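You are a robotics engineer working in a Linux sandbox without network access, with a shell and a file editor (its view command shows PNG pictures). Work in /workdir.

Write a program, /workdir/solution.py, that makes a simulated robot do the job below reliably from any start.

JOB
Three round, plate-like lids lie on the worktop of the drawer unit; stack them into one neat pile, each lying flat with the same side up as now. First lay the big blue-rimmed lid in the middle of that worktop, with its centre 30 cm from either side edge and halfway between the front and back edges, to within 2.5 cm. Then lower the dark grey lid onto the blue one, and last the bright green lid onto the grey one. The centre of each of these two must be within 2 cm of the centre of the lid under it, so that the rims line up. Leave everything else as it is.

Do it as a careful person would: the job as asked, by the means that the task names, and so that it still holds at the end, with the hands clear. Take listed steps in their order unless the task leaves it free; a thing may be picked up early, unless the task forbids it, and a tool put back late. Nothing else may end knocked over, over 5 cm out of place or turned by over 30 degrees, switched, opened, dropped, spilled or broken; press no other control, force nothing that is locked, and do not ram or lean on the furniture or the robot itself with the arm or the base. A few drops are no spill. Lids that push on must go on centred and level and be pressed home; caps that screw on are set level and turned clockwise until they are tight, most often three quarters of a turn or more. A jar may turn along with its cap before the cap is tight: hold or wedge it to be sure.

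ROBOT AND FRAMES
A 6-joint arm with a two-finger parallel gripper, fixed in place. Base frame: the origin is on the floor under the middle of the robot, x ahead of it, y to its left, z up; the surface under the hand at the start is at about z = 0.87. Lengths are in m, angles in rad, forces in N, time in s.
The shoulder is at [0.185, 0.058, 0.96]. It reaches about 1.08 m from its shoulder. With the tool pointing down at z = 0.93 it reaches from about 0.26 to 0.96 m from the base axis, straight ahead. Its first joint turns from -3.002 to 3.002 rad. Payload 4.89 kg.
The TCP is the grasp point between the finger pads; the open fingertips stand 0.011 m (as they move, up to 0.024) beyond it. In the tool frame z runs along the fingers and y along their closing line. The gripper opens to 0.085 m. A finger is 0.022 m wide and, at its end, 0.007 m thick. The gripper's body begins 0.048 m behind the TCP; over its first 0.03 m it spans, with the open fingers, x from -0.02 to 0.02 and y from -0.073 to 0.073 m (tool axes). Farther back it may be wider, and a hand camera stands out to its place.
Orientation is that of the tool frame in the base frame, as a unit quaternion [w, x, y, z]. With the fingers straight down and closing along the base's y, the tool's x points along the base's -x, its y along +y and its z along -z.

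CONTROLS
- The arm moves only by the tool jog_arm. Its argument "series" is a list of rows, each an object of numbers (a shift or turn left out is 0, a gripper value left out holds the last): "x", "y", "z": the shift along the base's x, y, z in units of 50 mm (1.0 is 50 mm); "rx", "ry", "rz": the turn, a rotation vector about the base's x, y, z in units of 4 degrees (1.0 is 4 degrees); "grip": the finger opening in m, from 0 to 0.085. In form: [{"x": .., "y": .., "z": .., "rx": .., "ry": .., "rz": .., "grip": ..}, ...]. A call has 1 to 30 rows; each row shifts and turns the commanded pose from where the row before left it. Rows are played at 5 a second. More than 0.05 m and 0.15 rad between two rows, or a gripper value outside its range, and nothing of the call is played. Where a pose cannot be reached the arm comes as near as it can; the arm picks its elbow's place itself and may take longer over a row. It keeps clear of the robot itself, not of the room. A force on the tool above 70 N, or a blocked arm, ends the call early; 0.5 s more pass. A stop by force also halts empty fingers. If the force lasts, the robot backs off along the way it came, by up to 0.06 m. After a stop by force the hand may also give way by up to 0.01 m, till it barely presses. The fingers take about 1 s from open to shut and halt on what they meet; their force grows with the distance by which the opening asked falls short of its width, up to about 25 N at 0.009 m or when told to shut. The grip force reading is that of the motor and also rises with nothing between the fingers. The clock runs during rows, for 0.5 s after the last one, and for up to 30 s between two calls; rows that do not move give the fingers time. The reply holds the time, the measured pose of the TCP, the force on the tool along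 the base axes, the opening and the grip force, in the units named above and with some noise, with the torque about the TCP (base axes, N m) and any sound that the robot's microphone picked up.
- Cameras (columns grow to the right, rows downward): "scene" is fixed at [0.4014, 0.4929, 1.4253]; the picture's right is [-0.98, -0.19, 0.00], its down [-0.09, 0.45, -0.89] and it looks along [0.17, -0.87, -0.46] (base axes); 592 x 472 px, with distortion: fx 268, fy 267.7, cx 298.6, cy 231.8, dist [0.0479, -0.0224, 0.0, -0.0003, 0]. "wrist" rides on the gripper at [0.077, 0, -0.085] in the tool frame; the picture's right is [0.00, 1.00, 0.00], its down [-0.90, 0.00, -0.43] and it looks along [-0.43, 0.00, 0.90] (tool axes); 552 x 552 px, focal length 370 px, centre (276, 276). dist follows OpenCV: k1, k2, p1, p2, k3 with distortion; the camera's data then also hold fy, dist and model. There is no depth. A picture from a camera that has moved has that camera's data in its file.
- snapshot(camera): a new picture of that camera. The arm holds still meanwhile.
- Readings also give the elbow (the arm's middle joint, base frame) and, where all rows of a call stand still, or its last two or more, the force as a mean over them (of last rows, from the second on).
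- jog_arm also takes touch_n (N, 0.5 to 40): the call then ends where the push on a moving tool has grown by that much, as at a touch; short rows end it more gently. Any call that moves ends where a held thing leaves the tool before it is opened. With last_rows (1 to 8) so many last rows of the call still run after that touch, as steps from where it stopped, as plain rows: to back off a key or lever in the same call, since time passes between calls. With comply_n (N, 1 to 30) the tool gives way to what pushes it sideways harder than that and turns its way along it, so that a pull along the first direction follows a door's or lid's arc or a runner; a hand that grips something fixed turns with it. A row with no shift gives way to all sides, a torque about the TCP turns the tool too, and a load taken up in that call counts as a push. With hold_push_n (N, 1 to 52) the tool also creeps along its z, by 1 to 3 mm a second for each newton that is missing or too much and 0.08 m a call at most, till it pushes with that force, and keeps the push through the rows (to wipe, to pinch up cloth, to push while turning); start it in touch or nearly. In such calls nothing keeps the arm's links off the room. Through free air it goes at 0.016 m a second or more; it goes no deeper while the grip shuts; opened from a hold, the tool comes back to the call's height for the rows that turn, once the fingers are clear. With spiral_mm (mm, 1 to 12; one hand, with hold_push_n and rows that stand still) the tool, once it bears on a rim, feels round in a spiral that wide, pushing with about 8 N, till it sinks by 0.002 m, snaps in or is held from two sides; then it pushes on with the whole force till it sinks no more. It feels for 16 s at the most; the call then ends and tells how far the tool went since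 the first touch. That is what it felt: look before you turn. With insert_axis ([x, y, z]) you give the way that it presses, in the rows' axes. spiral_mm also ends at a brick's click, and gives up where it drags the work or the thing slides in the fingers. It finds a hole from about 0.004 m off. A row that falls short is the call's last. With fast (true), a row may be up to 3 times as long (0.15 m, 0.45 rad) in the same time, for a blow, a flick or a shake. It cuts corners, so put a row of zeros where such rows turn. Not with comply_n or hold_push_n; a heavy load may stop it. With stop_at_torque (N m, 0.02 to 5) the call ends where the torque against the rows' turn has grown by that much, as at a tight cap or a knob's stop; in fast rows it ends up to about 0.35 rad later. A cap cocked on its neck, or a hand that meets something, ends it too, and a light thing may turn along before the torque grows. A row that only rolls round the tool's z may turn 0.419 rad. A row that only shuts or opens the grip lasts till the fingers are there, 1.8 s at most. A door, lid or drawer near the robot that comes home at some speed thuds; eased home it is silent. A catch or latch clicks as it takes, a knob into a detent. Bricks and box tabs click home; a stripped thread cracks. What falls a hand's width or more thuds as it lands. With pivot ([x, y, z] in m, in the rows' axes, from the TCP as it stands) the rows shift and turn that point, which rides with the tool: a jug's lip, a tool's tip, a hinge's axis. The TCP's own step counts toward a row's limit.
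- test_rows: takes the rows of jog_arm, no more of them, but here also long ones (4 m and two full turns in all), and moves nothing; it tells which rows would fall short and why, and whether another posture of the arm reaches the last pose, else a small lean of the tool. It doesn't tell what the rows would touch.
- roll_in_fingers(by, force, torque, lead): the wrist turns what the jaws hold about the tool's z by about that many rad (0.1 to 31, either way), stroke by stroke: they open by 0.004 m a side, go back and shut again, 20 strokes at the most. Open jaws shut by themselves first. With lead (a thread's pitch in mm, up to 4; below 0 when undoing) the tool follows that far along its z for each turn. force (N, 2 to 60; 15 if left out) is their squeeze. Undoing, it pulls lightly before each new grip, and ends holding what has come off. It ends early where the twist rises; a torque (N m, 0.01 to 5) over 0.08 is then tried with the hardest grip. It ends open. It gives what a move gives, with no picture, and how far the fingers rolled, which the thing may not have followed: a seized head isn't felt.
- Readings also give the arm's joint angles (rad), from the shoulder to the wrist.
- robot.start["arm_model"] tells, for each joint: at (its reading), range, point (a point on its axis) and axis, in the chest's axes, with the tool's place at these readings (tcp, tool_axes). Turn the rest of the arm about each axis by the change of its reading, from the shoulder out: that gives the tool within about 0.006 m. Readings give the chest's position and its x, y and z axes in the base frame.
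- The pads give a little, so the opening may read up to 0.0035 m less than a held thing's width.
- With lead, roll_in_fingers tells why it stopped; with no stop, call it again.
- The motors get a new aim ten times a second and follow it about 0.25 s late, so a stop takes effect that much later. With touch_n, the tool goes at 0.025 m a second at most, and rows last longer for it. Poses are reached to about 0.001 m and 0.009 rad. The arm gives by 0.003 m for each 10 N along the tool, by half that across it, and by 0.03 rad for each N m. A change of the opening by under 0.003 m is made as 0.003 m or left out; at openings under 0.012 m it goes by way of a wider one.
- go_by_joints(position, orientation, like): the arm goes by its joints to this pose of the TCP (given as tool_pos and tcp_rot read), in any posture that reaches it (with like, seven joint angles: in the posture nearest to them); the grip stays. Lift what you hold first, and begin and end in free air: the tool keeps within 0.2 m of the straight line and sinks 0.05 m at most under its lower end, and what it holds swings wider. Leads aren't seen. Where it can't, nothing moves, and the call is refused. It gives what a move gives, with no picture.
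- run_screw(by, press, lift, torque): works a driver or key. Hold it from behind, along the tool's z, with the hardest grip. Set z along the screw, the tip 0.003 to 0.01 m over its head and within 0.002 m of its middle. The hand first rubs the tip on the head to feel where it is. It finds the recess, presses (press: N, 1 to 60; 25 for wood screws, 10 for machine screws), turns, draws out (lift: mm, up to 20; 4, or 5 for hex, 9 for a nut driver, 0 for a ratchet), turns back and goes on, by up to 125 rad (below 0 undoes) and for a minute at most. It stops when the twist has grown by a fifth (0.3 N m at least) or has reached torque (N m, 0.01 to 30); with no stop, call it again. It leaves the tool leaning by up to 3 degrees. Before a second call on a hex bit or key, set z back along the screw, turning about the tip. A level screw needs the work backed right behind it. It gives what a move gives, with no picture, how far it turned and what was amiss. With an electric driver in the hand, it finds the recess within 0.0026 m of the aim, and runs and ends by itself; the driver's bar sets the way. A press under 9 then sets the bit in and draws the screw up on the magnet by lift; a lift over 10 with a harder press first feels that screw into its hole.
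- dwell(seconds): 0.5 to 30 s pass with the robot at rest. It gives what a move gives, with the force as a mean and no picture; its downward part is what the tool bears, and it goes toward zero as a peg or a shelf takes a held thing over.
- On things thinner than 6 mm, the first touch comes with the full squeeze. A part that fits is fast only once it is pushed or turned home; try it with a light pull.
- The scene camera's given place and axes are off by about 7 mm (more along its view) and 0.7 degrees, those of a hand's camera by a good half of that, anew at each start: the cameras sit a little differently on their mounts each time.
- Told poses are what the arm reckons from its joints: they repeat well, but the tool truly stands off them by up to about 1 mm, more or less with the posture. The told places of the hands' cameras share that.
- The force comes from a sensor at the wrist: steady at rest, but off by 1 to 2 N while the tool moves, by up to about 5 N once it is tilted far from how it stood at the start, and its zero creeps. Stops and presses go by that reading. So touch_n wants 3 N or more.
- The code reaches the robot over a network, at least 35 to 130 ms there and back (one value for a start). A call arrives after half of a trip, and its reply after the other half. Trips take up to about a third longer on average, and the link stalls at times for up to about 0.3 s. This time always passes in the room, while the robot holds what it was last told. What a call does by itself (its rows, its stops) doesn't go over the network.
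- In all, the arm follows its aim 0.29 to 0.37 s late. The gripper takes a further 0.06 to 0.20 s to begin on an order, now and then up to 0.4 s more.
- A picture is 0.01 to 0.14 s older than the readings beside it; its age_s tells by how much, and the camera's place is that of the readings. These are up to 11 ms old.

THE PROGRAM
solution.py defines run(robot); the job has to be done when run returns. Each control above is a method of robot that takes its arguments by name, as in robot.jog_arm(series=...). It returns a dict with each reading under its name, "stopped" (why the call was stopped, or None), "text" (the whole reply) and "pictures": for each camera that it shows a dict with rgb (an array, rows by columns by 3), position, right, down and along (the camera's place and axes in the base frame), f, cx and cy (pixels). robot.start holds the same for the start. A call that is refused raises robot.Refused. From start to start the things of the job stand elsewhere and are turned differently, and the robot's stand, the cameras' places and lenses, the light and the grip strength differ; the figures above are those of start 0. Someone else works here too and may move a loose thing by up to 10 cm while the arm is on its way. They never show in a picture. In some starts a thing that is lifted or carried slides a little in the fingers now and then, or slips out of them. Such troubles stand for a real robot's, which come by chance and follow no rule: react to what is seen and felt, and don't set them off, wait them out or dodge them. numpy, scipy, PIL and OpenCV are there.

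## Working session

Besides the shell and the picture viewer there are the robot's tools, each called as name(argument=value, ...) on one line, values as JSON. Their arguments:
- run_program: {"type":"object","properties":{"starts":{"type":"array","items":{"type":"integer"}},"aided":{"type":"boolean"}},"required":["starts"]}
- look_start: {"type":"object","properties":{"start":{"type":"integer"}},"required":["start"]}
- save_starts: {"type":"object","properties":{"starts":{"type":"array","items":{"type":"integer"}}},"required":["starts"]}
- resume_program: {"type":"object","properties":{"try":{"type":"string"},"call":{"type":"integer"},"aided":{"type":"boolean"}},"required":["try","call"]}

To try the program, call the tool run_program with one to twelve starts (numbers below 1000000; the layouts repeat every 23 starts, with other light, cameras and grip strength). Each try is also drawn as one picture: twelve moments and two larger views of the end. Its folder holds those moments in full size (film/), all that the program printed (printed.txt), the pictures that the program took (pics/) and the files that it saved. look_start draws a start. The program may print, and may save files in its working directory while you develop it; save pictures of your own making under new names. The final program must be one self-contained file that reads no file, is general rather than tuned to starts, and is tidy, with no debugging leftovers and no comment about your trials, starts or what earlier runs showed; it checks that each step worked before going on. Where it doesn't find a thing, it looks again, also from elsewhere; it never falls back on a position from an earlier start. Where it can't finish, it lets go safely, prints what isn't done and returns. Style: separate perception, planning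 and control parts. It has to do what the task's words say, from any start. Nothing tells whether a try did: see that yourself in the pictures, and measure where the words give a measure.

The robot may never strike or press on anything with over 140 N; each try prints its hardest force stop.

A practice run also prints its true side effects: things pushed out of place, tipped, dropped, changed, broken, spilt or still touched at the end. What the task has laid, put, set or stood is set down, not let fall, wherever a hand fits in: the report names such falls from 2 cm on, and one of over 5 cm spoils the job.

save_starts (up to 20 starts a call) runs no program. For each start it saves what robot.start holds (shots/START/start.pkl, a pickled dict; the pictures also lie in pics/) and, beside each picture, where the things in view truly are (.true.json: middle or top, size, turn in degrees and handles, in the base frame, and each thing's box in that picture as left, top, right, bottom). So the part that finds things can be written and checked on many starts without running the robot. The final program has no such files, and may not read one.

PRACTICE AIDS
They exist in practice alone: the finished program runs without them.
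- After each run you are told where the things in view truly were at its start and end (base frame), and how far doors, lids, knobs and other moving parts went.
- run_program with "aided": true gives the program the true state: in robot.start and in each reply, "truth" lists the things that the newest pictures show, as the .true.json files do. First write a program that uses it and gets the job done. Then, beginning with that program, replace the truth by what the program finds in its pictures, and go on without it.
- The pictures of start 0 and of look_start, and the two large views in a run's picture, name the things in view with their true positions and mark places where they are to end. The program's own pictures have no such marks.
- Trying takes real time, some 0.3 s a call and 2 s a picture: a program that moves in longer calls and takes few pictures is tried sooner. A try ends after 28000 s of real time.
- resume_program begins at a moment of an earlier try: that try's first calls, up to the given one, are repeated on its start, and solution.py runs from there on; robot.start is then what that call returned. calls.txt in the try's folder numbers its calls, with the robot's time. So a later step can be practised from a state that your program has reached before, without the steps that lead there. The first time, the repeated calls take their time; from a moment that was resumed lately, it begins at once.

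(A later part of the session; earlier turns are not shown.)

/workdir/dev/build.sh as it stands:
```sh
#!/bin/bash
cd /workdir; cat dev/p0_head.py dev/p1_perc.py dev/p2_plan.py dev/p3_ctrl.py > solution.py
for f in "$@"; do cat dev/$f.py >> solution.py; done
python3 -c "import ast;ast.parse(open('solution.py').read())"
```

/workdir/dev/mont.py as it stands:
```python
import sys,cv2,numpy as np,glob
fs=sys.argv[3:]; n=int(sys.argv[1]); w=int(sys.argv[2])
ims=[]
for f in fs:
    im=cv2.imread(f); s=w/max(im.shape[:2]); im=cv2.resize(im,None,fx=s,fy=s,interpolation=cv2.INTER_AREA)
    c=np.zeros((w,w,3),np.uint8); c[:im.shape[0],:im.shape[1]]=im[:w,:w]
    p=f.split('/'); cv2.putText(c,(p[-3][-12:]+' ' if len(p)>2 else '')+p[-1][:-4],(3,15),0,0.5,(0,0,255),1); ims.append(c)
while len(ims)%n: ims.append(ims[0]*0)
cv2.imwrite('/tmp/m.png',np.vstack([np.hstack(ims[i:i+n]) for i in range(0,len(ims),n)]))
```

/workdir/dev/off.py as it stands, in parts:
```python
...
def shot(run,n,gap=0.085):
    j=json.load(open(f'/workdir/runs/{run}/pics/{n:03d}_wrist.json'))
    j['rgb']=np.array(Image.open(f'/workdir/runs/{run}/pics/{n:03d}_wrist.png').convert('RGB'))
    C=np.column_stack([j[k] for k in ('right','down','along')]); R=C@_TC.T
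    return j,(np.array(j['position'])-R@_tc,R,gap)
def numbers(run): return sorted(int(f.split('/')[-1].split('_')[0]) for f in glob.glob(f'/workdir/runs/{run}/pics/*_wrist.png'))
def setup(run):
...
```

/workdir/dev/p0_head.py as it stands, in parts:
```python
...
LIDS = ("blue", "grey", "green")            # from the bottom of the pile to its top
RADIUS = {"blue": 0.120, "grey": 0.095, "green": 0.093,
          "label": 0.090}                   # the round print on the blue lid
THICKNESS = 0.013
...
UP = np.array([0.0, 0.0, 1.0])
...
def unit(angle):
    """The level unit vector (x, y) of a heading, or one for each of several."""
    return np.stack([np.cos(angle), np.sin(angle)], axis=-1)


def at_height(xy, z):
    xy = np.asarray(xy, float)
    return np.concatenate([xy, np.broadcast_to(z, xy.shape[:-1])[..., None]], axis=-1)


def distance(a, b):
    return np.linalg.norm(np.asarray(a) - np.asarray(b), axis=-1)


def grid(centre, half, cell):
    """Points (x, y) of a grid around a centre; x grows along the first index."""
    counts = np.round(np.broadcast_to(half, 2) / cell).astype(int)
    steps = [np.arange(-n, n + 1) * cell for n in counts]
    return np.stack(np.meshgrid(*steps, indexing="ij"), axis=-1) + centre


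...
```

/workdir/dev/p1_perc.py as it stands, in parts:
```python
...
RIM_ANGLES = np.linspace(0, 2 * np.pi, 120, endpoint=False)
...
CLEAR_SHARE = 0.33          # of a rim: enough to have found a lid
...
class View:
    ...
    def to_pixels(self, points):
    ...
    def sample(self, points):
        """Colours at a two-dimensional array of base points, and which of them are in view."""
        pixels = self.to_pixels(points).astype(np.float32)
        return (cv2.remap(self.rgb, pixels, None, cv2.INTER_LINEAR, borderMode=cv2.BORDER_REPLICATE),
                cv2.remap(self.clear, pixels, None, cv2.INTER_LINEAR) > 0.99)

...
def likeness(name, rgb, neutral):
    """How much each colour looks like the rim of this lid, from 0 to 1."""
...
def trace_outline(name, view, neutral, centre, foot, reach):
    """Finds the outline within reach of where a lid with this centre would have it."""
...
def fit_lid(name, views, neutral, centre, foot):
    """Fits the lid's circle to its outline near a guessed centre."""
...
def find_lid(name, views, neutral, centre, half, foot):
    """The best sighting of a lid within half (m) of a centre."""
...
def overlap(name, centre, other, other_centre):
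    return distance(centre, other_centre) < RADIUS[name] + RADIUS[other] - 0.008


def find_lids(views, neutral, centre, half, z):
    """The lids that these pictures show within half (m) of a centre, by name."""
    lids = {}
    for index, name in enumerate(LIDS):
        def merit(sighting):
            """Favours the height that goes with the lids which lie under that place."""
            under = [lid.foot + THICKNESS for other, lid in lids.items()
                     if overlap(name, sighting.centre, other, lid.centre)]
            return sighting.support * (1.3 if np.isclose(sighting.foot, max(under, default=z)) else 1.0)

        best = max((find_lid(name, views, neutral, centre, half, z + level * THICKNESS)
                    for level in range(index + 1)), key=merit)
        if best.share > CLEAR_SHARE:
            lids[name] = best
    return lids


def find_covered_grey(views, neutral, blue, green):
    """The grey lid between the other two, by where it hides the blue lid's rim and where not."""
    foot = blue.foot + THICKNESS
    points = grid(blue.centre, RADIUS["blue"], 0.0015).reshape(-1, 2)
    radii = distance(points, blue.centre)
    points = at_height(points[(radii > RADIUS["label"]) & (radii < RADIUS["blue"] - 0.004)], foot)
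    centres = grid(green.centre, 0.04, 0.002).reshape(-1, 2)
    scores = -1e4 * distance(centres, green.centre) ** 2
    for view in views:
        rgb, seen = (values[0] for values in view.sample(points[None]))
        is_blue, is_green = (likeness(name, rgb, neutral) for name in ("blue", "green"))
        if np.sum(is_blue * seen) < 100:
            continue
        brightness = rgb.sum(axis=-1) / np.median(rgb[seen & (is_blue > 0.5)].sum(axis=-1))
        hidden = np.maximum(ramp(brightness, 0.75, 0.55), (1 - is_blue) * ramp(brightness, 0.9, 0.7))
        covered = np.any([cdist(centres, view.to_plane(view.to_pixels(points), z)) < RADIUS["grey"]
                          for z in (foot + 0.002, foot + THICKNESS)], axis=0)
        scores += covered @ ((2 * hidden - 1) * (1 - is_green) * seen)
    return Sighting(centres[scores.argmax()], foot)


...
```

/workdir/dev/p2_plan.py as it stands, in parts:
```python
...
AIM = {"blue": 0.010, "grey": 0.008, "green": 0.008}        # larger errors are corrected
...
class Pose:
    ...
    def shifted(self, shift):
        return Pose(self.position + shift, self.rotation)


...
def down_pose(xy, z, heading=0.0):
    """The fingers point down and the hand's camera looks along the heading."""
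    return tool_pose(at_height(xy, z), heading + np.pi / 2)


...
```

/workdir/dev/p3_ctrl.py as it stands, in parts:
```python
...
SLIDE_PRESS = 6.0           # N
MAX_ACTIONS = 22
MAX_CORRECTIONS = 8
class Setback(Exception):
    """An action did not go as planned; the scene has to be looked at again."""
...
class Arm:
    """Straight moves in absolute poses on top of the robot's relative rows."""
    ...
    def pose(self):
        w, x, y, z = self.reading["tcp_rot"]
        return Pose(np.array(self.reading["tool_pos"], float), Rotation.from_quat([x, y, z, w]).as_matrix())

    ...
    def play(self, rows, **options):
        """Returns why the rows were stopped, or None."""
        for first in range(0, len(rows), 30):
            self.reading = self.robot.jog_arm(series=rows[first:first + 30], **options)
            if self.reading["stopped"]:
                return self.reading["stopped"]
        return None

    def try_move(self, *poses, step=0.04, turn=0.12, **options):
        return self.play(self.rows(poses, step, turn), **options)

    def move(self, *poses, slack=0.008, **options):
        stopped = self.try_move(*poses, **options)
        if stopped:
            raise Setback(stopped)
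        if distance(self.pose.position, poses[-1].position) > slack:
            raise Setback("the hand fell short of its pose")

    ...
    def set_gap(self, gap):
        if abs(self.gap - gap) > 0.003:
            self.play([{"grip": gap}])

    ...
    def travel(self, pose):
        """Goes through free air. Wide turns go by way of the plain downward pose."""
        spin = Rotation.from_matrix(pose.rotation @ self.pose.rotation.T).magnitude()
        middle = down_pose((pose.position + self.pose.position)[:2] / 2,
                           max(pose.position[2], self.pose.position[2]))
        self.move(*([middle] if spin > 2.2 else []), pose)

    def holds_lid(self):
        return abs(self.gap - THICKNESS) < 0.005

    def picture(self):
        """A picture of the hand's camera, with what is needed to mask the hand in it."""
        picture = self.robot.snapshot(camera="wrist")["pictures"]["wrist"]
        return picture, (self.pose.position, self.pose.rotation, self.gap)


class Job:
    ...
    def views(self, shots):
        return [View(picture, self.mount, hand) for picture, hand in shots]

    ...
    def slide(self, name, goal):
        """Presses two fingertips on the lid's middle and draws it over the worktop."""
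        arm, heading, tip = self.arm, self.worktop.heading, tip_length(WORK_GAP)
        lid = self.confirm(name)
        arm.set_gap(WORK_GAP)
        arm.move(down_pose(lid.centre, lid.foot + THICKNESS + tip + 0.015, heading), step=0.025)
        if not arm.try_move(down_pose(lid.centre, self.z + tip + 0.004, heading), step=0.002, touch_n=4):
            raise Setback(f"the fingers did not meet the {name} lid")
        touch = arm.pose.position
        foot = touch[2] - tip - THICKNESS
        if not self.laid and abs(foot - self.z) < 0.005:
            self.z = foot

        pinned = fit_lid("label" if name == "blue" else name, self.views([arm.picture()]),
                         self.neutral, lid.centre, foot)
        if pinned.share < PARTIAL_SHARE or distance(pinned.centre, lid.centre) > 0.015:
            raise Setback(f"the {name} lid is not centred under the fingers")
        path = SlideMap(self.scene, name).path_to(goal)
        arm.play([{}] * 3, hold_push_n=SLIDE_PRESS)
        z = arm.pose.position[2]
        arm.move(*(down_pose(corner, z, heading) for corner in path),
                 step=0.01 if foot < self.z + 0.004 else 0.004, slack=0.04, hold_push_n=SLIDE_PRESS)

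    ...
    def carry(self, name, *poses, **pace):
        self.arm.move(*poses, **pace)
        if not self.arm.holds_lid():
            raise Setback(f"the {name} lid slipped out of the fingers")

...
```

```bash
cd /workdir; grep -B6 -A2 "^setback" runs/014_start9/log.txt | cut -c1-200;  grep -v "^   \." runs/014_start1/log.txt | cut -c1-215 | tail -9; grep -v "^   \." runs/014_start12/log.txt | cut -c1-215 | head -18; grep -v "^   \." runs/014_start2/log.txt | cut -c1-215 | sed -n 11,13p; ls runs/014_start12/pics/*.png | sed 's/.*\///;s/_wrist.png//' | tr '\n' ' '
```

```text
   . 140.4 [ 0.47 -0.62  1.02] 0.0505 [0.1, 0.4, 0.0]  [0.595, -0.385, 0.876]t0 [0.47, -0.617, 0.876]t0 [0.785, -0.17, 0.876]t0
   . 142.2 [ 0.469 -0.617  0.918] 0.0505 [0.1, 0.5, 0.5]  [0.595, -0.385, 0.876]t0 [0.47, -0.617, 0.876]t0 [0.785, -0.17, 0.876]t0
   . 145.0 [ 0.47  -0.617  0.903] 0.0505 [0.1, 0.1, 1.4] stopped in row 11: the force on the tool changed by as much as was asked; the commanded pose now lies on the row's line, [0.595, -0.385, 0.876]
   . 146.5 [ 0.47  -0.617  0.903] 0.0505 [-0.5, 1.0, 6.1]  [0.595, -0.385, 0.876]t0 [0.47, -0.617, 0.876]t0 [0.785, -0.17, 0.876]t0
   . 157.0 [ 0.342 -0.329  0.903] 0.0516 [1.2, 0.3, 7.3]  [0.595, -0.385, 0.876]t0 [0.344, -0.332, 0.876]t0 [0.785, -0.17, 0.876]t0
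   . 158.1 [ 0.342 -0.329  0.975] 0.0489 [-0.1, 0.6, -0.3] stopped in row 3: the held thing left the tool; the commanded pose is now the measured one [0.595, -0.385, 0.876]t0 [0.344, -0.332, 0.876]t0 
setback: stopped in row 3: the held thing left the tool; the commanded pose is now the measured one
   . 159.1 [ 0.342 -0.329  1.   ] 0.0489 [-0.3, 0.4, -0.2]  [0.595, -0.385, 0.876]t0 [0.344, -0.332, 0.876]t0 [0.785, -0.17, 0.876]t0
   . 160.7 [ 0.342 -0.329  1.001] 0.0853 [-0.1, 0.6, -0.5]  [0.595, -0.385, 0.876]t0 [0.344, -0.332, 0.876]t0 [0.785, -0.17, 0.876]t0
  confirm [ 0.34  -0.379] 1.0
  survey t 290.7 z 0.8711 blue[ 0.6  -0.43]L0s1.00 green[ 0.587 -0.437]L2s1.00 grey[ 0.595 -0.433]L1s0.00 clutter 32 [ 0.871 -0.69 ] [0.599, -0.429, 0.876]t0 [0.595, -0.433, 0.889]t0 [0.588, -0.438, 0.902]t0
push: green lid
  survey t 311.7 z 0.8711 blue[ 0.6  -0.43]L0s1.00 green[ 0.592 -0.433]L2s1.00 grey[ 0.6   -0.431]L1s0.00 clutter 28 [ 0.871 -0.692] [0.599, -0.429, 0.876]t0 [0.6, -0.43, 0.889]t0 [0.593, -0.433, 0.902]t0
push: green lid
  survey t 332.8 z 0.8711 blue[ 0.6  -0.43]L0s1.00 green[ 0.598 -0.432]L2s1.00 grey[ 0.604 -0.428]L1s0.00 clutter 31 [ 0.872 -0.69 ] [0.599, -0.429, 0.876]t0 [0.604, -0.428, 0.889]t0 [0.599, -0.432, 0.902]t0
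the blue lid is in place, 1 mm from its aim
the grey lid is in place, 4 mm from its aim
the green lid is in place, 7 mm from its aim
  worktop [ 0.549 -0.38 ] -0.0005 mount [ 0.003  0.003  0.005  0.001 -0.001  0.002] t 22.0
  pick side -0.05
  survey t 55.6 z 0.8700 blue[ 0.437 -0.219]L0s0.96 grey[ 0.406 -0.561]L0s0.94 green[ 0.729 -0.169]L0s1.00 clutter 40 [ 0.82  -0.642] [0.436, -0.22, 0.876]t0 [0.406, -0.56, 0.876]t0 [0.726, -0.17, 0.876]t0
slide: grey lid
  confirm [ 0.406 -0.558] 0.9
  survey t 80.0 z 0.8708 blue[ 0.437 -0.218]L0s0.96 grey[ 0.515 -0.624]L0s0.81 green[ 0.728 -0.168]L0s1.00 clutter 41 [ 0.82  -0.641] [0.436, -0.22, 0.876]t0 [0.513, -0.622, 0.876]t0 [0.726, -0.17, 0.876]t0
slide: blue lid
  confirm [ 0.436 -0.219] 0.76
  survey t 106.1 z 0.8707 blue[ 0.313 -0.427]L0s1.00 grey[ 0.515 -0.624]L0s0.82 green[ 0.728 -0.168]L0s1.00 clutter 40 [ 0.821 -0.641] [0.313, -0.428, 0.876]t0 [0.513, -0.622, 0.876]t0 [0.726, -0.17, 0.876]t0
lay: blue lid
  confirm [ 0.313 -0.427] 0.75
  survey t 146.3 z 0.8707 blue[ 0.55  -0.379]L0s1.00 grey[ 0.515 -0.624]L0s0.82 green[ 0.728 -0.168]L0s1.00 clutter 40 [ 0.821 -0.641] [0.549, -0.38, 0.876]t0 [0.513, -0.622, 0.876]t0 [0.726, -0.17, 0.876]t0
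slide: grey lid
  confirm [ 0.513 -0.62 ] 0.85
setback: the grey lid is not centred under the fingers
  survey t 167.7 z 0.8707 blue[ 0.55  -0.379]L0s1.00 grey[ 0.515 -0.624]L0s0.78 green[ 0.728 -0.168]L0s1.00 clutter 41 [ 0.821 -0.641] [0.549, -0.38, 0.876]t0 [0.513, -0.622, 0.876]t0 [0.726, -0.17, 0.876]t0
slide: grey lid
  confirm [ 0.513 -0.62 ] 0.85
  confirm [ 0.314 -0.427] 0.86
  survey t 145.3 z 0.8708 blue[ 0.542 -0.436]L0s1.00 grey[ 0.422 -0.667]L0s0.97 green[ 0.738 -0.217]L0s1.00 clutter 20 [ 0.825 -0.689] [0.541, -0.437, 0.876]t0 [0.421, -0.666, 0.876]t0 [0.735, -0.22, 0.876]t0
slide: blue lid
000_scene.png 000 004 008 011 015 018 027 030 034 036 041 050 053 056 059 064 073 076 079 082 102 105 109 111 116 122 125 128 130 135 141 144 147 149 154 159 163 166 168 173 178 181 184 187 191 197 200 203 205 210 215 218 221 223 228 233 236 240 242 246 252 255 258 260 264 270 273 276 278 282 288 291 294 296 301 306 309 312 314 319 324 327 330 332 336 342 345 348 350 354 360 363 366 368 372 378 381 384 386 390 395 398 402 404 408 413 416 419 421 426 431 434 437 439 443 449 452 455 
```

```bash
cd /workdir; python3 dev/mont.py 3 450 runs/014_start12/pics/{030,036,111,116}_wrist.png runs/014_start10/pics/036_wrist.png $(ls runs/014_start9/pics/*_wrist.png | sed -n 11p)
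```

```text
(no output)
```

View /tmp/m.png

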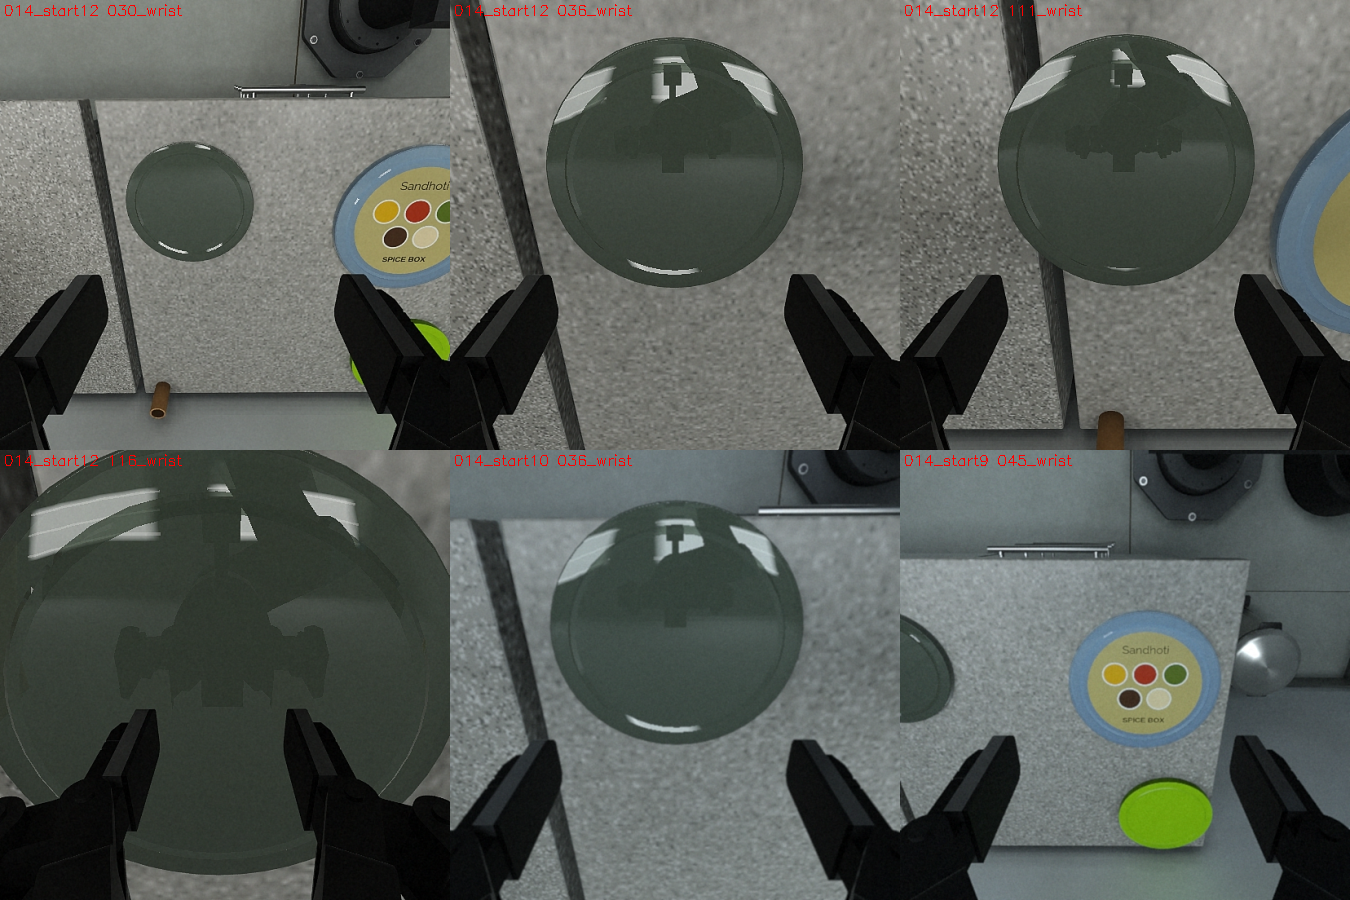

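```bash
cd /workdir; cat > dev/t2.py <<'EOF'
exec(open('/workdir/dev/off.py').read())
import os
from multiprocessing import Pool
def one(run):
    job=setup(run); out=[f'{run} {job.worktop.centre} {job.mount}']; k=0
    for n in numbers(run):
        j=json.load(open(f'/workdir/runs/{run}/pics/{n:03d}_wrist.json'))
        if j['position'][2]<1.0:
            s=shot(run,n,0.05); tcp=s[1][0]; v=job.views([s])
            res={nm:fit_lid(nm,v,job.neutral,tcp[:2],0.8705) for nm in ('label','grey','green')}
            nm=max(res,key=lambda k:res[k].share)
            out.append(f'{nm[:5]} {res[nm].share:.2f} {1000*distance(res[nm].centre,tcp[:2]):.0f};'); k+=1
            if k>5: break
    return ' '.join(out)
if __name__=='__main__':
    for o in Pool(6).map(one,sorted(os.path.basename(d) for d in glob.glob('/workdir/runs/014_*'))): print(o)
EOF
nproc; OMP_NUM_THREADS=1 python3 dev/t2.py
```

```text
2
014_start0 [ 0.5992 -0.4289] [ 0.0027  0.0013 -0.0095 -0.004  -0.0018 -0.0156] grey 0.43 1; label 0.49 2; grey 0.47 1; green 0.52 1;
014_start1 [ 0.5988 -0.43  ] [ 0.001  -0.0044 -0.0002  0.0009  0.0016 -0.0047] grey 0.40 1; label 0.40 1; grey 0.37 0; green 0.43 2;
014_start10 [ 0.5523 -0.3811] [ 0.0068 -0.0124  0.0037 -0.0206 -0.0138  0.0081] grey 0.38 3; label 0.35 5; label 0.38 5; label 0.38 4; label 0.37 5; label 0.39 4;
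014_start12 [ 0.5496 -0.3795] [ 0.0029  0.0031  0.0055  0.0008 -0.0011  0.0019] grey 0.16 0; label 0.21 2; grey 0.12 15; grey 0.12 14; grey 0.11 14; grey 0.12 15;
014_start2 [ 0.5496 -0.4285] [ 0.0001 -0.0027  0.0048  0.0019  0.0071  0.0038] grey 0.35 4; label 0.26 2; label 0.26 1; grey 0.33 4; green 0.39 0;
014_start21 [ 0.5492 -0.3789] [-0.0014 -0.0012 -0.0039 -0.0065  0.0044 -0.0068] grey 0.33 1; label 0.48 1; grey 0.29 2; green 0.42 1;
014_start3 [ 0.5996 -0.4303] [-0.0089 -0.0022 -0.0052  0.0041  0.0014 -0.0051] grey 0.33 1; label 0.38 1; grey 0.33 0; label 0.41 4;
014_start4 [ 0.5967 -0.4278] [ 0.0026 -0.0027 -0.0026 -0.0012  0.0078 -0.0025] grey 0.30 1; label 0.38 2; label 0.39 2; grey 0.30 1; green 0.39 1;
014_start6 [ 0.5988 -0.3798] [ 0.001  -0.0039  0.0018 -0.0016 -0.0014 -0.0118] grey 0.39 1; label 0.47 2; grey 0.39 2; green 0.45 1;
014_start7 [ 0.6482 -0.4297] [ 0.0005  0.0007  0.0003 -0.0007  0.0029 -0.0008] grey 0.26 2; label 0.34 2; grey 0.25 1; label 0.31 3;
014_start8 [ 0.5979 -0.4311] [ 0.0022 -0.0058  0.0002 -0.004  -0.0049 -0.0039] grey 0.43 2; label 0.53 2; grey 0.38 2; green 0.47 1;
014_start9 [ 0.5998 -0.3793] [ 0.0019 -0.0036 -0.0054  0.0079  0.0007 -0.0036] grey 0.32 4; label 0.50 4; grey 0.33 4; green 0.42 3;
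```

```bash
cd /workdir; cat > dev/t1.py <<'EOF'
exec(open('/workdir/dev/off.py').read())
run='014_start12'; job=setup(run); print(job.neutral)
ims=[]
for n in (111,116,41):
    s=shot(run,n,0.05 if n!=111 else 0.085); v=job.views([s])[0]
    lk=likeness('grey',cv2.GaussianBlur(v.rgb,(0,0),1),job.neutral)
    im=(v.rgb*1.5).clip(0,255).astype(np.uint8).copy(); im[v.clear==0]//=3
    o=trace_outline('grey',v,job.neutral,s[1][0][:2],0.8705,0.018)
    for p in o.pixels: cv2.circle(im,tuple(int(x) for x in p),2,(255,0,0),-1)
    for p in v.to_pixels(at_height(s[1][0][:2]+0.095*unit(RIM_ANGLES),0.8835)): cv2.circle(im,tuple(int(x) for x in p),1,(0,255,255),-1)
    ims.append(np.vstack([im,np.repeat((lk*255).astype(np.uint8)[...,None],3,2)]))
Image.fromarray(np.hstack(ims)).resize((1380,920)).save('/tmp/m.png')
EOF
python3 dev/t1.py
```

```text
[1.0084 1.0202 0.9714]
```

View /tmp/m.png

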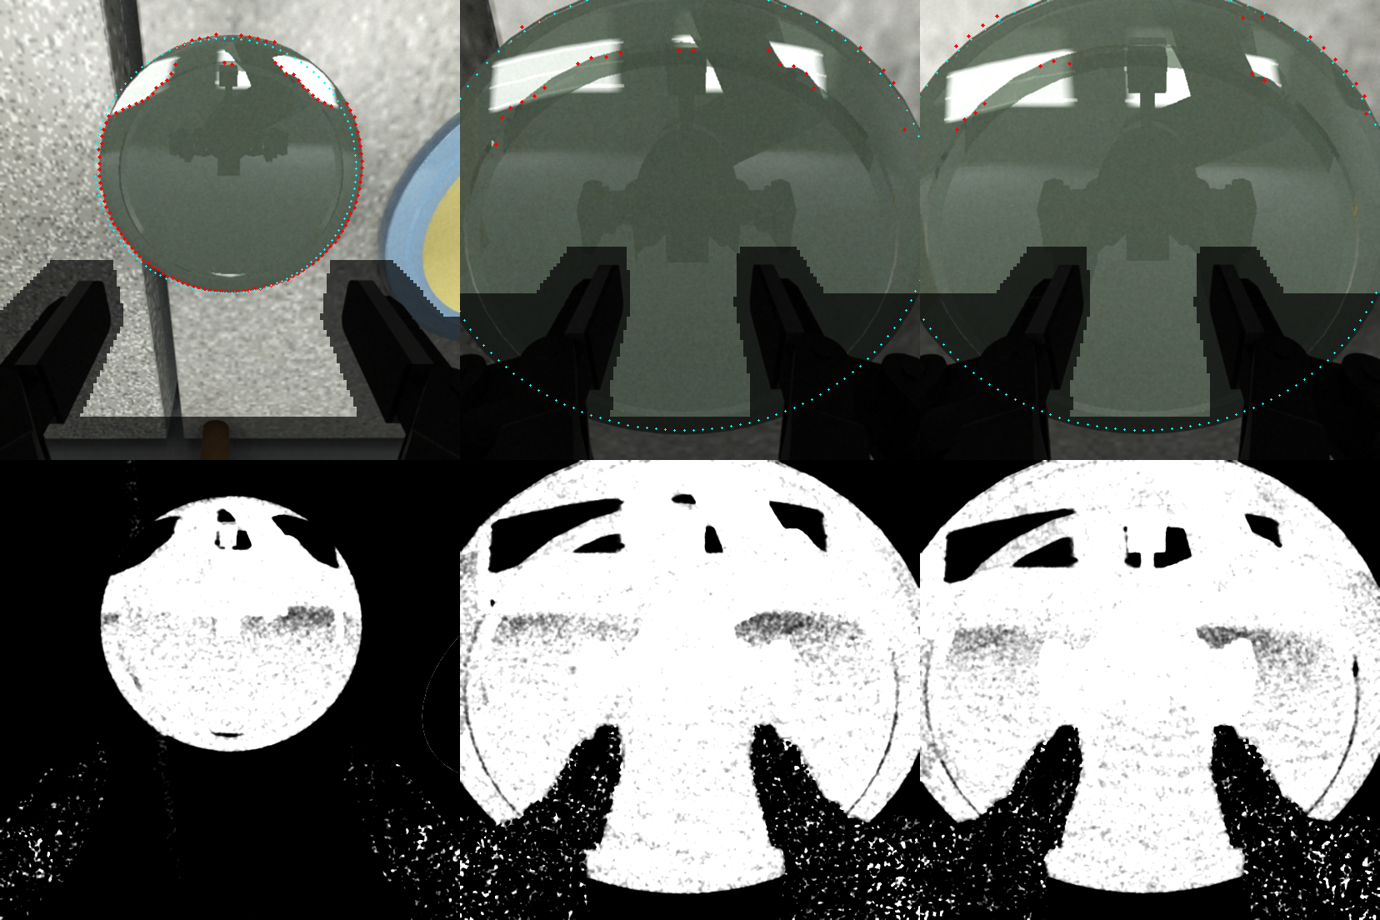

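```bash
cd /workdir; python3 - <<'EOF'
p=open('dev/p1_perc.py').read()
a=p.index('def find_lids'); b=p.index('def find_covered_grey')
p=p[:a]+'''def find_lids(views, neutral, centre, half, z):
    """The lids that these pictures show within half (m) of a centre, by name."""
    lids = {}
    for index, name in enumerate(LIDS):
        sightings = [find_lid(name, views, neutral, centre, half, z + level * THICKNESS)
                     for level in range(index + 1)]
        raised = [sighting for sighting in sightings[1:]
                  if any(overlap(name, sighting.centre, other, lid.centre) for other, lid in lids.items())]
        best = max([sightings[0], *raised], key=lambda sighting: sighting.support)
        if best.share > CLEAR_SHARE:
            lids[name] = best
    return lids


def shortfall_of_lid(name, view, neutral, centre, top):
    """By how much a lid's colour fails to reach its rim on the worst side, as far as the view goes."""
    name = "label" if name == "blue" else name
    points = grid(centre, RADIUS[name], 0.002)
    rgb, seen = view.sample(at_height(points, top))
    expected = seen & (distance(points, centre) < RADIUS[name])
    alike = expected & (likeness(name, cv2.GaussianBlur(rgb, (0, 0), 0.7), neutral) > 0.5)
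    reaches = [(points[cv2.erode(mask.astype(np.uint8), None) > 0] @ unit(RIM_ANGLES).T).max(axis=0, initial=-9)
               for mask in (expected, alike)]
    return (reaches[0] - reaches[1]).max()


'''+p[b:]
open('dev/p1_perc.py','w').write(p)
EOF
cat > dev/t2.py <<'EOF'
exec(open('/workdir/dev/off.py').read())
import os
from multiprocessing import Pool
def one(run):
    job=setup(run); out=[f'{run} {job.worktop.centre} {job.mount}\n   ']; k=0
    for n in numbers(run):
        j=json.load(open(f'/workdir/runs/{run}/pics/{n:03d}_wrist.json'))
        if j['position'][2]<1.0:
            s=shot(run,n,0.05); tcp=s[1][0]; v=job.views([s])[0]
            res={nm:shortfall_of_lid(nm,v,job.neutral,tcp[:2],0.8835) for nm in LIDS}
            nm=min(res,key=lambda k:res[k])
            sh=[shortfall_of_lid(nm,v,job.neutral,tcp[:2]+0.025*unit(a),0.8835) for a in np.arange(8)*np.pi/4]
            out.append(f'{nm[:5]} {1000*res[nm]:.0f} ({1000*min(sh):.0f}..{1000*max(sh):.0f});'); k+=1
            if k>4: break
    return ' '.join(out)
if __name__=='__main__':
    for o in Pool(2).map(one,sorted(os.path.basename(d) for d in glob.glob('/workdir/runs/014_*'))): print(o)
EOF
OMP_NUM_THREADS=1 python3 dev/t2.py
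```

```text
014_start0 [ 0.5992 -0.4289] [ 0.0027  0.0013 -0.0095 -0.004  -0.0018 -0.0156]
    grey 4 (0..28); blue 3 (1..26); grey 4 (1..28); blue 0 (0..21);
014_start1 [ 0.5988 -0.43  ] [ 0.001  -0.0044 -0.0002  0.0009  0.0016 -0.0047]
    grey 3 (10..25); blue 2 (10..25); grey 3 (6..26); blue 0 (6..19);
014_start10 [ 0.5492 -0.3796] [ 0.0016 -0.0041  0.0034  0.0039 -0.0041  0.0032]
    grey 4 (13..24); blue 2 (14..25); blue 3 (15..27); blue 3 (14..27); blue 3 (14..27);
014_start12 [ 0.5496 -0.3795] [ 0.0029  0.0031  0.0055  0.0008 -0.0011  0.0019]
    grey 2 (1..17); blue 2 (1..21); grey 2 (1..17); grey 2 (0..17); grey 2 (1..16);
014_start2 [ 0.5496 -0.4285] [ 0.0001 -0.0027  0.0048  0.0019  0.0071  0.0038]
    grey 4 (11..22); blue 2 (13..25); blue 2 (13..24); grey 5 (13..21); blue 0 (8..19);
014_start21 [ 0.5492 -0.3789] [-0.0014 -0.0012 -0.0039 -0.0065  0.0044 -0.0068]
    grey 6 (1..30); blue 3 (1..26); grey 6 (0..29); blue 0 (0..22);
014_start3 [ 0.5996 -0.4303] [-0.0089 -0.0022 -0.0052  0.0041  0.0014 -0.0051]
    grey 4 (0..29); blue 3 (0..25); grey 4 (1..29); blue 0 (0..22);
014_start4 [ 0.5967 -0.4278] [ 0.0026 -0.0027 -0.0026 -0.0012  0.0078 -0.0025]
    grey 5 (0..25); blue 1 (2..24); blue 2 (0..24); grey 3 (0..24); blue 0 (0..19);
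014_start6 [ 0.5988 -0.3798] [ 0.001  -0.0039  0.0018 -0.0016 -0.0014 -0.0118]
    grey 4 (9..26); blue 3 (12..27); grey 5 (8..25); blue 0 (8..22);
014_start7 [ 0.6482 -0.4297] [ 0.0005  0.0007  0.0003 -0.0007  0.0029 -0.0008]
    grey 3 (1..24); blue 2 (1..26); grey 2 (1..23); blue 0 (0..22);
014_start8 [ 0.5979 -0.4311] [ 0.0022 -0.0058  0.0002 -0.004  -0.0049 -0.0039]
    grey 5 (11..29); blue 4 (14..28); grey 5 (13..27); blue 0 (10..22);
014_start9 [ 0.5998 -0.3793] [ 0.0019 -0.0036 -0.0054  0.0079  0.0007 -0.0036]
    grey 4 (0..28); blue 2 (2..25); grey 5 (2..28); blue 0 (0..21);
```

```bash
cd /workdir; tail -2 runs/014_start1/calls.txt; cat > dev/e7.py <<'EOF'


def run(robot):
    np.set_printoptions(precision=3,suppress=True,linewidth=200)
    arm=Arm(robot); z0=0.8705
    def truth():
        r=robot.snapshot(camera='scene')
        L=sorted([t for t in r['truth'] if t['name']=='container lid'],key=lambda t:-max(t['size'][:2]))
        return [np.array(t['centre']) for t in L],[t['tilt'] for t in L]
    def state():
        L=sorted([t for t in arm.reading['truth'] if t['name']=='container lid'],key=lambda t:t['centre'][2])
        return np.array([t['centre'] for t in L])
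    def show(tag,before):
        arm.play([{}]); s=state(); print(tag,np.round(1000*(s-before)).astype(int).tolist()); return s
    arm.set_gap(0.05); s=state(); print(s)
    def push(level,way,d,step,up=0.005):
        nonlocal s
        name=LIDS[level]; c=s[level][:2]; way=np.array(way,float)
        behind=np.sqrt(RADIUS[name]**2-0.025**2)+0.011
        h=np.arctan(way[1]/way[0]) if way[0] else np.pi/2
        z=z0+level*THICKNESS+up+0.02
        a=down_pose(c-(behind+0.012)*way,z,h); b=down_pose(c-(behind-d)*way,z,h)
        arm.travel(a.shifted(0.08*UP)); arm.move(a,step=0.02); arm.try_move(b,step=step)
        arm.try_move(b.shifted(-0.01*at_height(way,0)),b.shifted(-0.01*at_height(way,0)+0.08*UP),step=0.02)
        s=show(f'push {name} {way} {d} step {step} up {up}',s)
    def drag(way,d,f,step):
        nonlocal s
        c=s[2][:2]; way=np.array(way,float); z=s[2][2]+0.0065+0.02
        arm.travel(down_pose(c,z+0.06)); arm.move(down_pose(c,z+0.01),step=0.02); arm.try_move(down_pose(c,z-0.01),step=0.002,touch_n=3)
        arm.play([{}]*3,hold_push_n=f); arm.try_move(down_pose(c+d*way,arm.pose.position[2]),step=step,hold_push_n=f)
        arm.try_move(arm.pose.shifted(0.08*UP)); s=show(f'drag {way} {d} f {f} step {step}',s)
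    push(2,(1,0),0.02,0.003)
    push(2,(-1,0),0.02,0.04)
    push(2,(1,0),0.02,0.003,0.009)
    push(2,(-1,0),0.02,0.012,0.009)
    drag((1,0),0.02,3,0.004)
    drag((-1,0),0.02,8,0.02)
    push(1,(1,0),0.02,0.003)
    push(1,(-1,0),0.02,0.003)
    push(0,(1,0),0.02,0.003)
    push(0,(-1,0),0.02,0.01)
EOF
dev/build.sh e7
```

```text
211 332.8 s jog_arm
212 332.8 s snapshot
```

resume_program(try="014_start1", call=211, aided=true)

```text
start 1: the program crashed; ended at 389 s after 37 calls; force stops 0; side effects: food tub/cap is still touched; picture: runs/015_start1/film.png
truly, at the start (base frame, m): container lid middle [0.49, -0.27, 0.876], turned 90.0 degrees; supply unit worktop top [0.598, -0.43, 0.87], turned -90.0 degrees; container lid middle [0.46, -0.61, 0.876], turned 90.0 degrees; container lid middle [0.78, -0.22, 0.876], turned 90.0 degrees
truly, at the end (base frame, m): container lid middle [0.603, -0.43, 0.876], turned 90.0 degrees; supply unit worktop top [0.598, -0.43, 0.87], turned -90.0 degrees; container lid middle [0.633, -0.428, 0.889], turned 90.0 degrees; container lid middle [0.593, -0.431, 0.901], turned 98.0 degrees; top supply unit drawer middle [0.532, -0.43, 0.744], slid to 0.0 (shut 0.0, open 0.445); second supply unit drawer middle [0.532, -0.43, 0.609], slid to 0.0 (shut 0.0, open 0.445); empty roll core middle [0.87, -0.69, 0.898], turned 90.0 degrees; third supply unit drawer middle [0.532, -0.43, 0.473], slid to 0.0 (shut 0.0, open 0.445)
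truly, parts that move: top supply unit drawer slides from 0 (shut) to 445 (open) mm: 0 at the start, 0 to 0 on the way, 0 at the end; cardboard box left flap turns from -90 (shut) to 60 (open) degrees: 7 at the start, 7 to 7 on the way, 7 at the end; second supply unit drawer slides from 0 (shut) to 445 (open) mm: 0 at the start, 0 to 0 on the way, 0 at the end; third supply unit drawer slides from 0 (shut) to 445 (open) mm: 0 at the start, 0 to 0 on the way, 0 at the end
[[ 0.599 -0.429  0.876]
 [ 0.604 -0.428  0.889]
 [ 0.599 -0.432  0.902]]
push green [1. 0.] 0.02 step 0.003 up 0.005 [[1, 0, 0], [17, 1, 0], [19, 0, 0]]
push green [-1.  0.] 0.02 step 0.04 up 0.005 [[0, 0, 0], [0, 0, 0], [-19, 0, 0]]
push green [1. 0.] 0.02 step 0.003 up 0.009 [[0, 0, 0], [8, 0, 0], [20, 2, 0]]
push green [-1.  0.] 0.02 step 0.012 up 0.009 [[0, 0, 0], [0, 0, 0], [-20, -1, 0]]
drag [1. 0.] 0.02 f 3 step 0.004 [[3, -1, 0], [4, -1, 0], [11, -1, 0]]
drag [-1.  0.] 0.02 f 8 step 0.02 [[0, 0, 0], [0, 0, 0], [-17, 1, -1]]
Traceback (most recent call last):
  File "solution.py", line 1027, in run
    push(1,(1,0),0.02,0.003)
    ~~~~^^^^^^^^^^^^^^^^^^^^
  File "solution.py", line 1012, in push
    arm.travel(a.shifted(0.08*UP)); arm.move(a,step=0.02); arm.try_move(b,step=step)
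                                    ~~~~~~~~^^^^^^^^^^^^^
  File "solution.py", line 724, in move
    raise Setback("the hand fell short of its pose")
<run_path>.Setback: the hand fell short of its pose
```

```bash
cd /workdir; python3 - <<'EOF'
s=open('dev/e7.py').read()
s=s[:s.index("    push(2,(1,0),0.02,0.003)\n")]+'''    push(2,(-1,0),0.02,0.003)
    push(2,(1,0),0.025,0.012)
    push(2,(0,1),0.02,0.012)
    push(2,(0,-1),0.02,0.003,0.009)
    push(2,(0,1),0.02,0.003,0.009)
    push(2,(0,-1),0.02,0.012,0.009)
    push(2,(1,0),0.02,0.012,0.009)
    push(2,(-1,0),0.02,0.012,0.007)
    print(s)
'''
open('dev/e7.py','w').write(s)
EOF
dev/build.sh e7
```

```text
(no output)
```

resume_program(try="014_start1", call=211, aided=true)

```text
start 1: the program ran to its end; ended at 404 s after 41 calls; force stops 0; side effects: none; picture: runs/016_start1/film.png
truly, at the start (base frame, m): container lid middle [0.49, -0.27, 0.876], turned 90.0 degrees; supply unit worktop top [0.598, -0.43, 0.87], turned -90.0 degrees; container lid middle [0.46, -0.61, 0.876], turned 90.0 degrees; container lid middle [0.78, -0.22, 0.876], turned 90.0 degrees
truly, at the end (base frame, m): container lid middle [0.6, -0.429, 0.876], turned 90.0 degrees; supply unit worktop top [0.598, -0.43, 0.87], turned -90.0 degrees; container lid middle [0.618, -0.437, 0.889], turned 89.0 degrees; container lid middle [0.577, -0.409, 0.9], turned 96.0 degrees; top supply unit drawer middle [0.532, -0.43, 0.744], slid to 0.0 (shut 0.0, open 0.445); second supply unit drawer middle [0.532, -0.43, 0.609], slid to 0.0 (shut 0.0, open 0.445)
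truly, parts that move: top supply unit drawer slides from 0 (shut) to 445 (open) mm: 0 at the start, 0 to 0 on the way, 0 at the end; second supply unit drawer slides from 0 (shut) to 445 (open) mm: 0 at the start, 0 to 0 on the way, 0 at the end; third supply unit drawer slides from 0 (shut) to 445 (open) mm: 0 at the start, 0 to 0 on the way, 0 at the end
[[ 0.599 -0.429  0.876]
 [ 0.604 -0.428  0.889]
 [ 0.599 -0.432  0.902]]
push green [-1.  0.] 0.02 step 0.003 up 0.005 [[0, 0, 0], [0, 0, 0], [-19, 0, 0]]
push green [1. 0.] 0.025 step 0.012 up 0.005 [[0, 0, 0], [11, -1, 0], [24, 1, 0]]
push green [0. 1.] 0.02 step 0.012 up 0.005 [[0, 0, 0], [1, 9, 0], [1, 19, 0]]
push green [ 0. -1.] 0.02 step 0.003 up 0.009 [[0, 0, 0], [-1, -18, 0], [0, -19, 0]]
push green [0. 1.] 0.02 step 0.003 up 0.009 [[0, 0, 0], [0, 1, 0], [-11, 21, -1]]
push green [ 0. -1.] 0.02 step 0.012 up 0.009 [[0, 0, 0], [0, 0, 0], [0, 0, 0]]
push green [1. 0.] 0.02 step 0.012 up 0.009 [[1, 0, 0], [3, 0, 0], [2, -1, 0]]
push green [-1.  0.] 0.02 step 0.012 up 0.007 [[0, 0, 0], [0, 0, 0], [-19, 2, -1]]
[[ 0.6   -0.429  0.876]
 [ 0.618 -0.437  0.889]
 [ 0.577 -0.409  0.9  ]]
```

```bash
cd /workdir
python3 - <<'EOF'
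p=open('dev/p3_ctrl.py').read()
a=p.index('        pinned = fit_lid('); b=p.index('        path = SlideMap')
p=p[:a]+'''        view, = self.views([arm.picture()])
        if shortfall_of_lid(name, view, self.neutral, lid.centre, foot + THICKNESS) > 0.012:
            raise Setback(f"the {name} lid is not centred under the fingers")
'''+p[b:]
p=p.replace('''        self.arm.move(*poses, **pace)
        if not self.arm.holds_lid():''','''        self.arm.move(*poses, **pace)
        self.arm.picture(); print('  held', name, self.arm.reading['t'], [(t['centre'],t['tilt']) for t in self.arm.reading.get('truth',[]) if t['name']=='container lid'])
        if not self.arm.holds_lid():''')
p=p.replace("MAX_ACTIONS = 22","MAX_ACTIONS = 7")
open('dev/p3_ctrl.py','w').write(p)
EOF
dev/build.sh dbg verbose
```

```text
(no output)
```

run_program(starts=[21,12], aided=true)

```text
start 21: the program ran to its end; ended at 269 s after 177 calls; force stops 0; side effects: none; picture: runs/017_start21/film.png
truly, at the start (base frame, m): container lid middle [0.41, -0.197, 0.876], turned 90.0 degrees; supply unit worktop top [0.548, -0.38, 0.87], turned -90.0 degrees; container lid middle [0.38, -0.537, 0.876], turned 90.0 degrees; container lid middle [0.7, -0.147, 0.876], turned 90.0 degrees; top supply unit drawer middle [0.482, -0.38, 0.744], slid to 0.0 (shut 0.0, open 0.445)
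truly, at the end (base frame, m): container lid middle [0.551, -0.379, 0.876], turned 90.0 degrees; supply unit worktop top [0.548, -0.38, 0.87], turned -90.0 degrees; container lid middle [0.552, -0.375, 0.889], turned 88.0 degrees; container lid middle [0.292, -0.428, 0.876], turned 90.0 degrees; empty roll core middle [0.79, -0.617, 0.898], turned 90.0 degrees
truly, parts that move: top supply unit drawer slides from 0 (shut) to 445 (open) mm: 0 at the start, 0 to 0 on the way, 0 at the end; second supply unit drawer slides from 0 (shut) to 445 (open) mm: 0 at the start, 0 to 0 on the way, 0 at the end; cardboard box left flap turns from -90 (shut) to 60 (open) degrees: 7 at the start, 7 to 7 on the way, 7 at the end; third supply unit drawer slides from 0 (shut) to 445 (open) mm: 0 at the start, 0 to 0 on the way, 0 at the end
slide: grey | slide: blue | lay: blue | slide: grey | lay: grey | push: grey | slide: green | not done: too many setbacks | blue 2 mm | grey 4 mm | green is NOT in place, 265 mm

start 12: the program ran to its end; ended at 246 s after 175 calls; force stops 0; side effects: none; picture: runs/017_start12/film.png
truly, at the start (base frame, m): container lid middle [0.436, -0.22, 0.876], turned 90.0 degrees; supply unit worktop top [0.548, -0.38, 0.87], turned -90.0 degrees; container lid middle [0.406, -0.56, 0.876], turned 90.0 degrees; container lid middle [0.726, -0.17, 0.876], turned 90.0 degrees
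truly, at the end (base frame, m): container lid middle [0.547, -0.382, 0.876], turned 83.0 degrees; supply unit worktop top [0.548, -0.38, 0.87], turned -90.0 degrees; container lid middle [0.545, -0.382, 0.889], turned 91.0 degrees; container lid middle [0.726, -0.17, 0.876], turned 90.0 degrees; empty roll core middle [0.816, -0.64, 0.898], turned 90.0 degrees
truly, parts that move: top supply unit drawer slides from 0 (shut) to 445 (open) mm: 0 at the start, 0 to 0 on the way, 0 at the end; second supply unit drawer slides from 0 (shut) to 445 (open) mm: 0 at the start, 0 to 0 on the way, 0 at the end
slide: grey | slide: blue | lay: blue | slide: blue | slide: grey | lay: grey | push: grey | not done: too many setbacks | blue 3 mm | grey 3 mm | green is NOT in place, 280 mm
```

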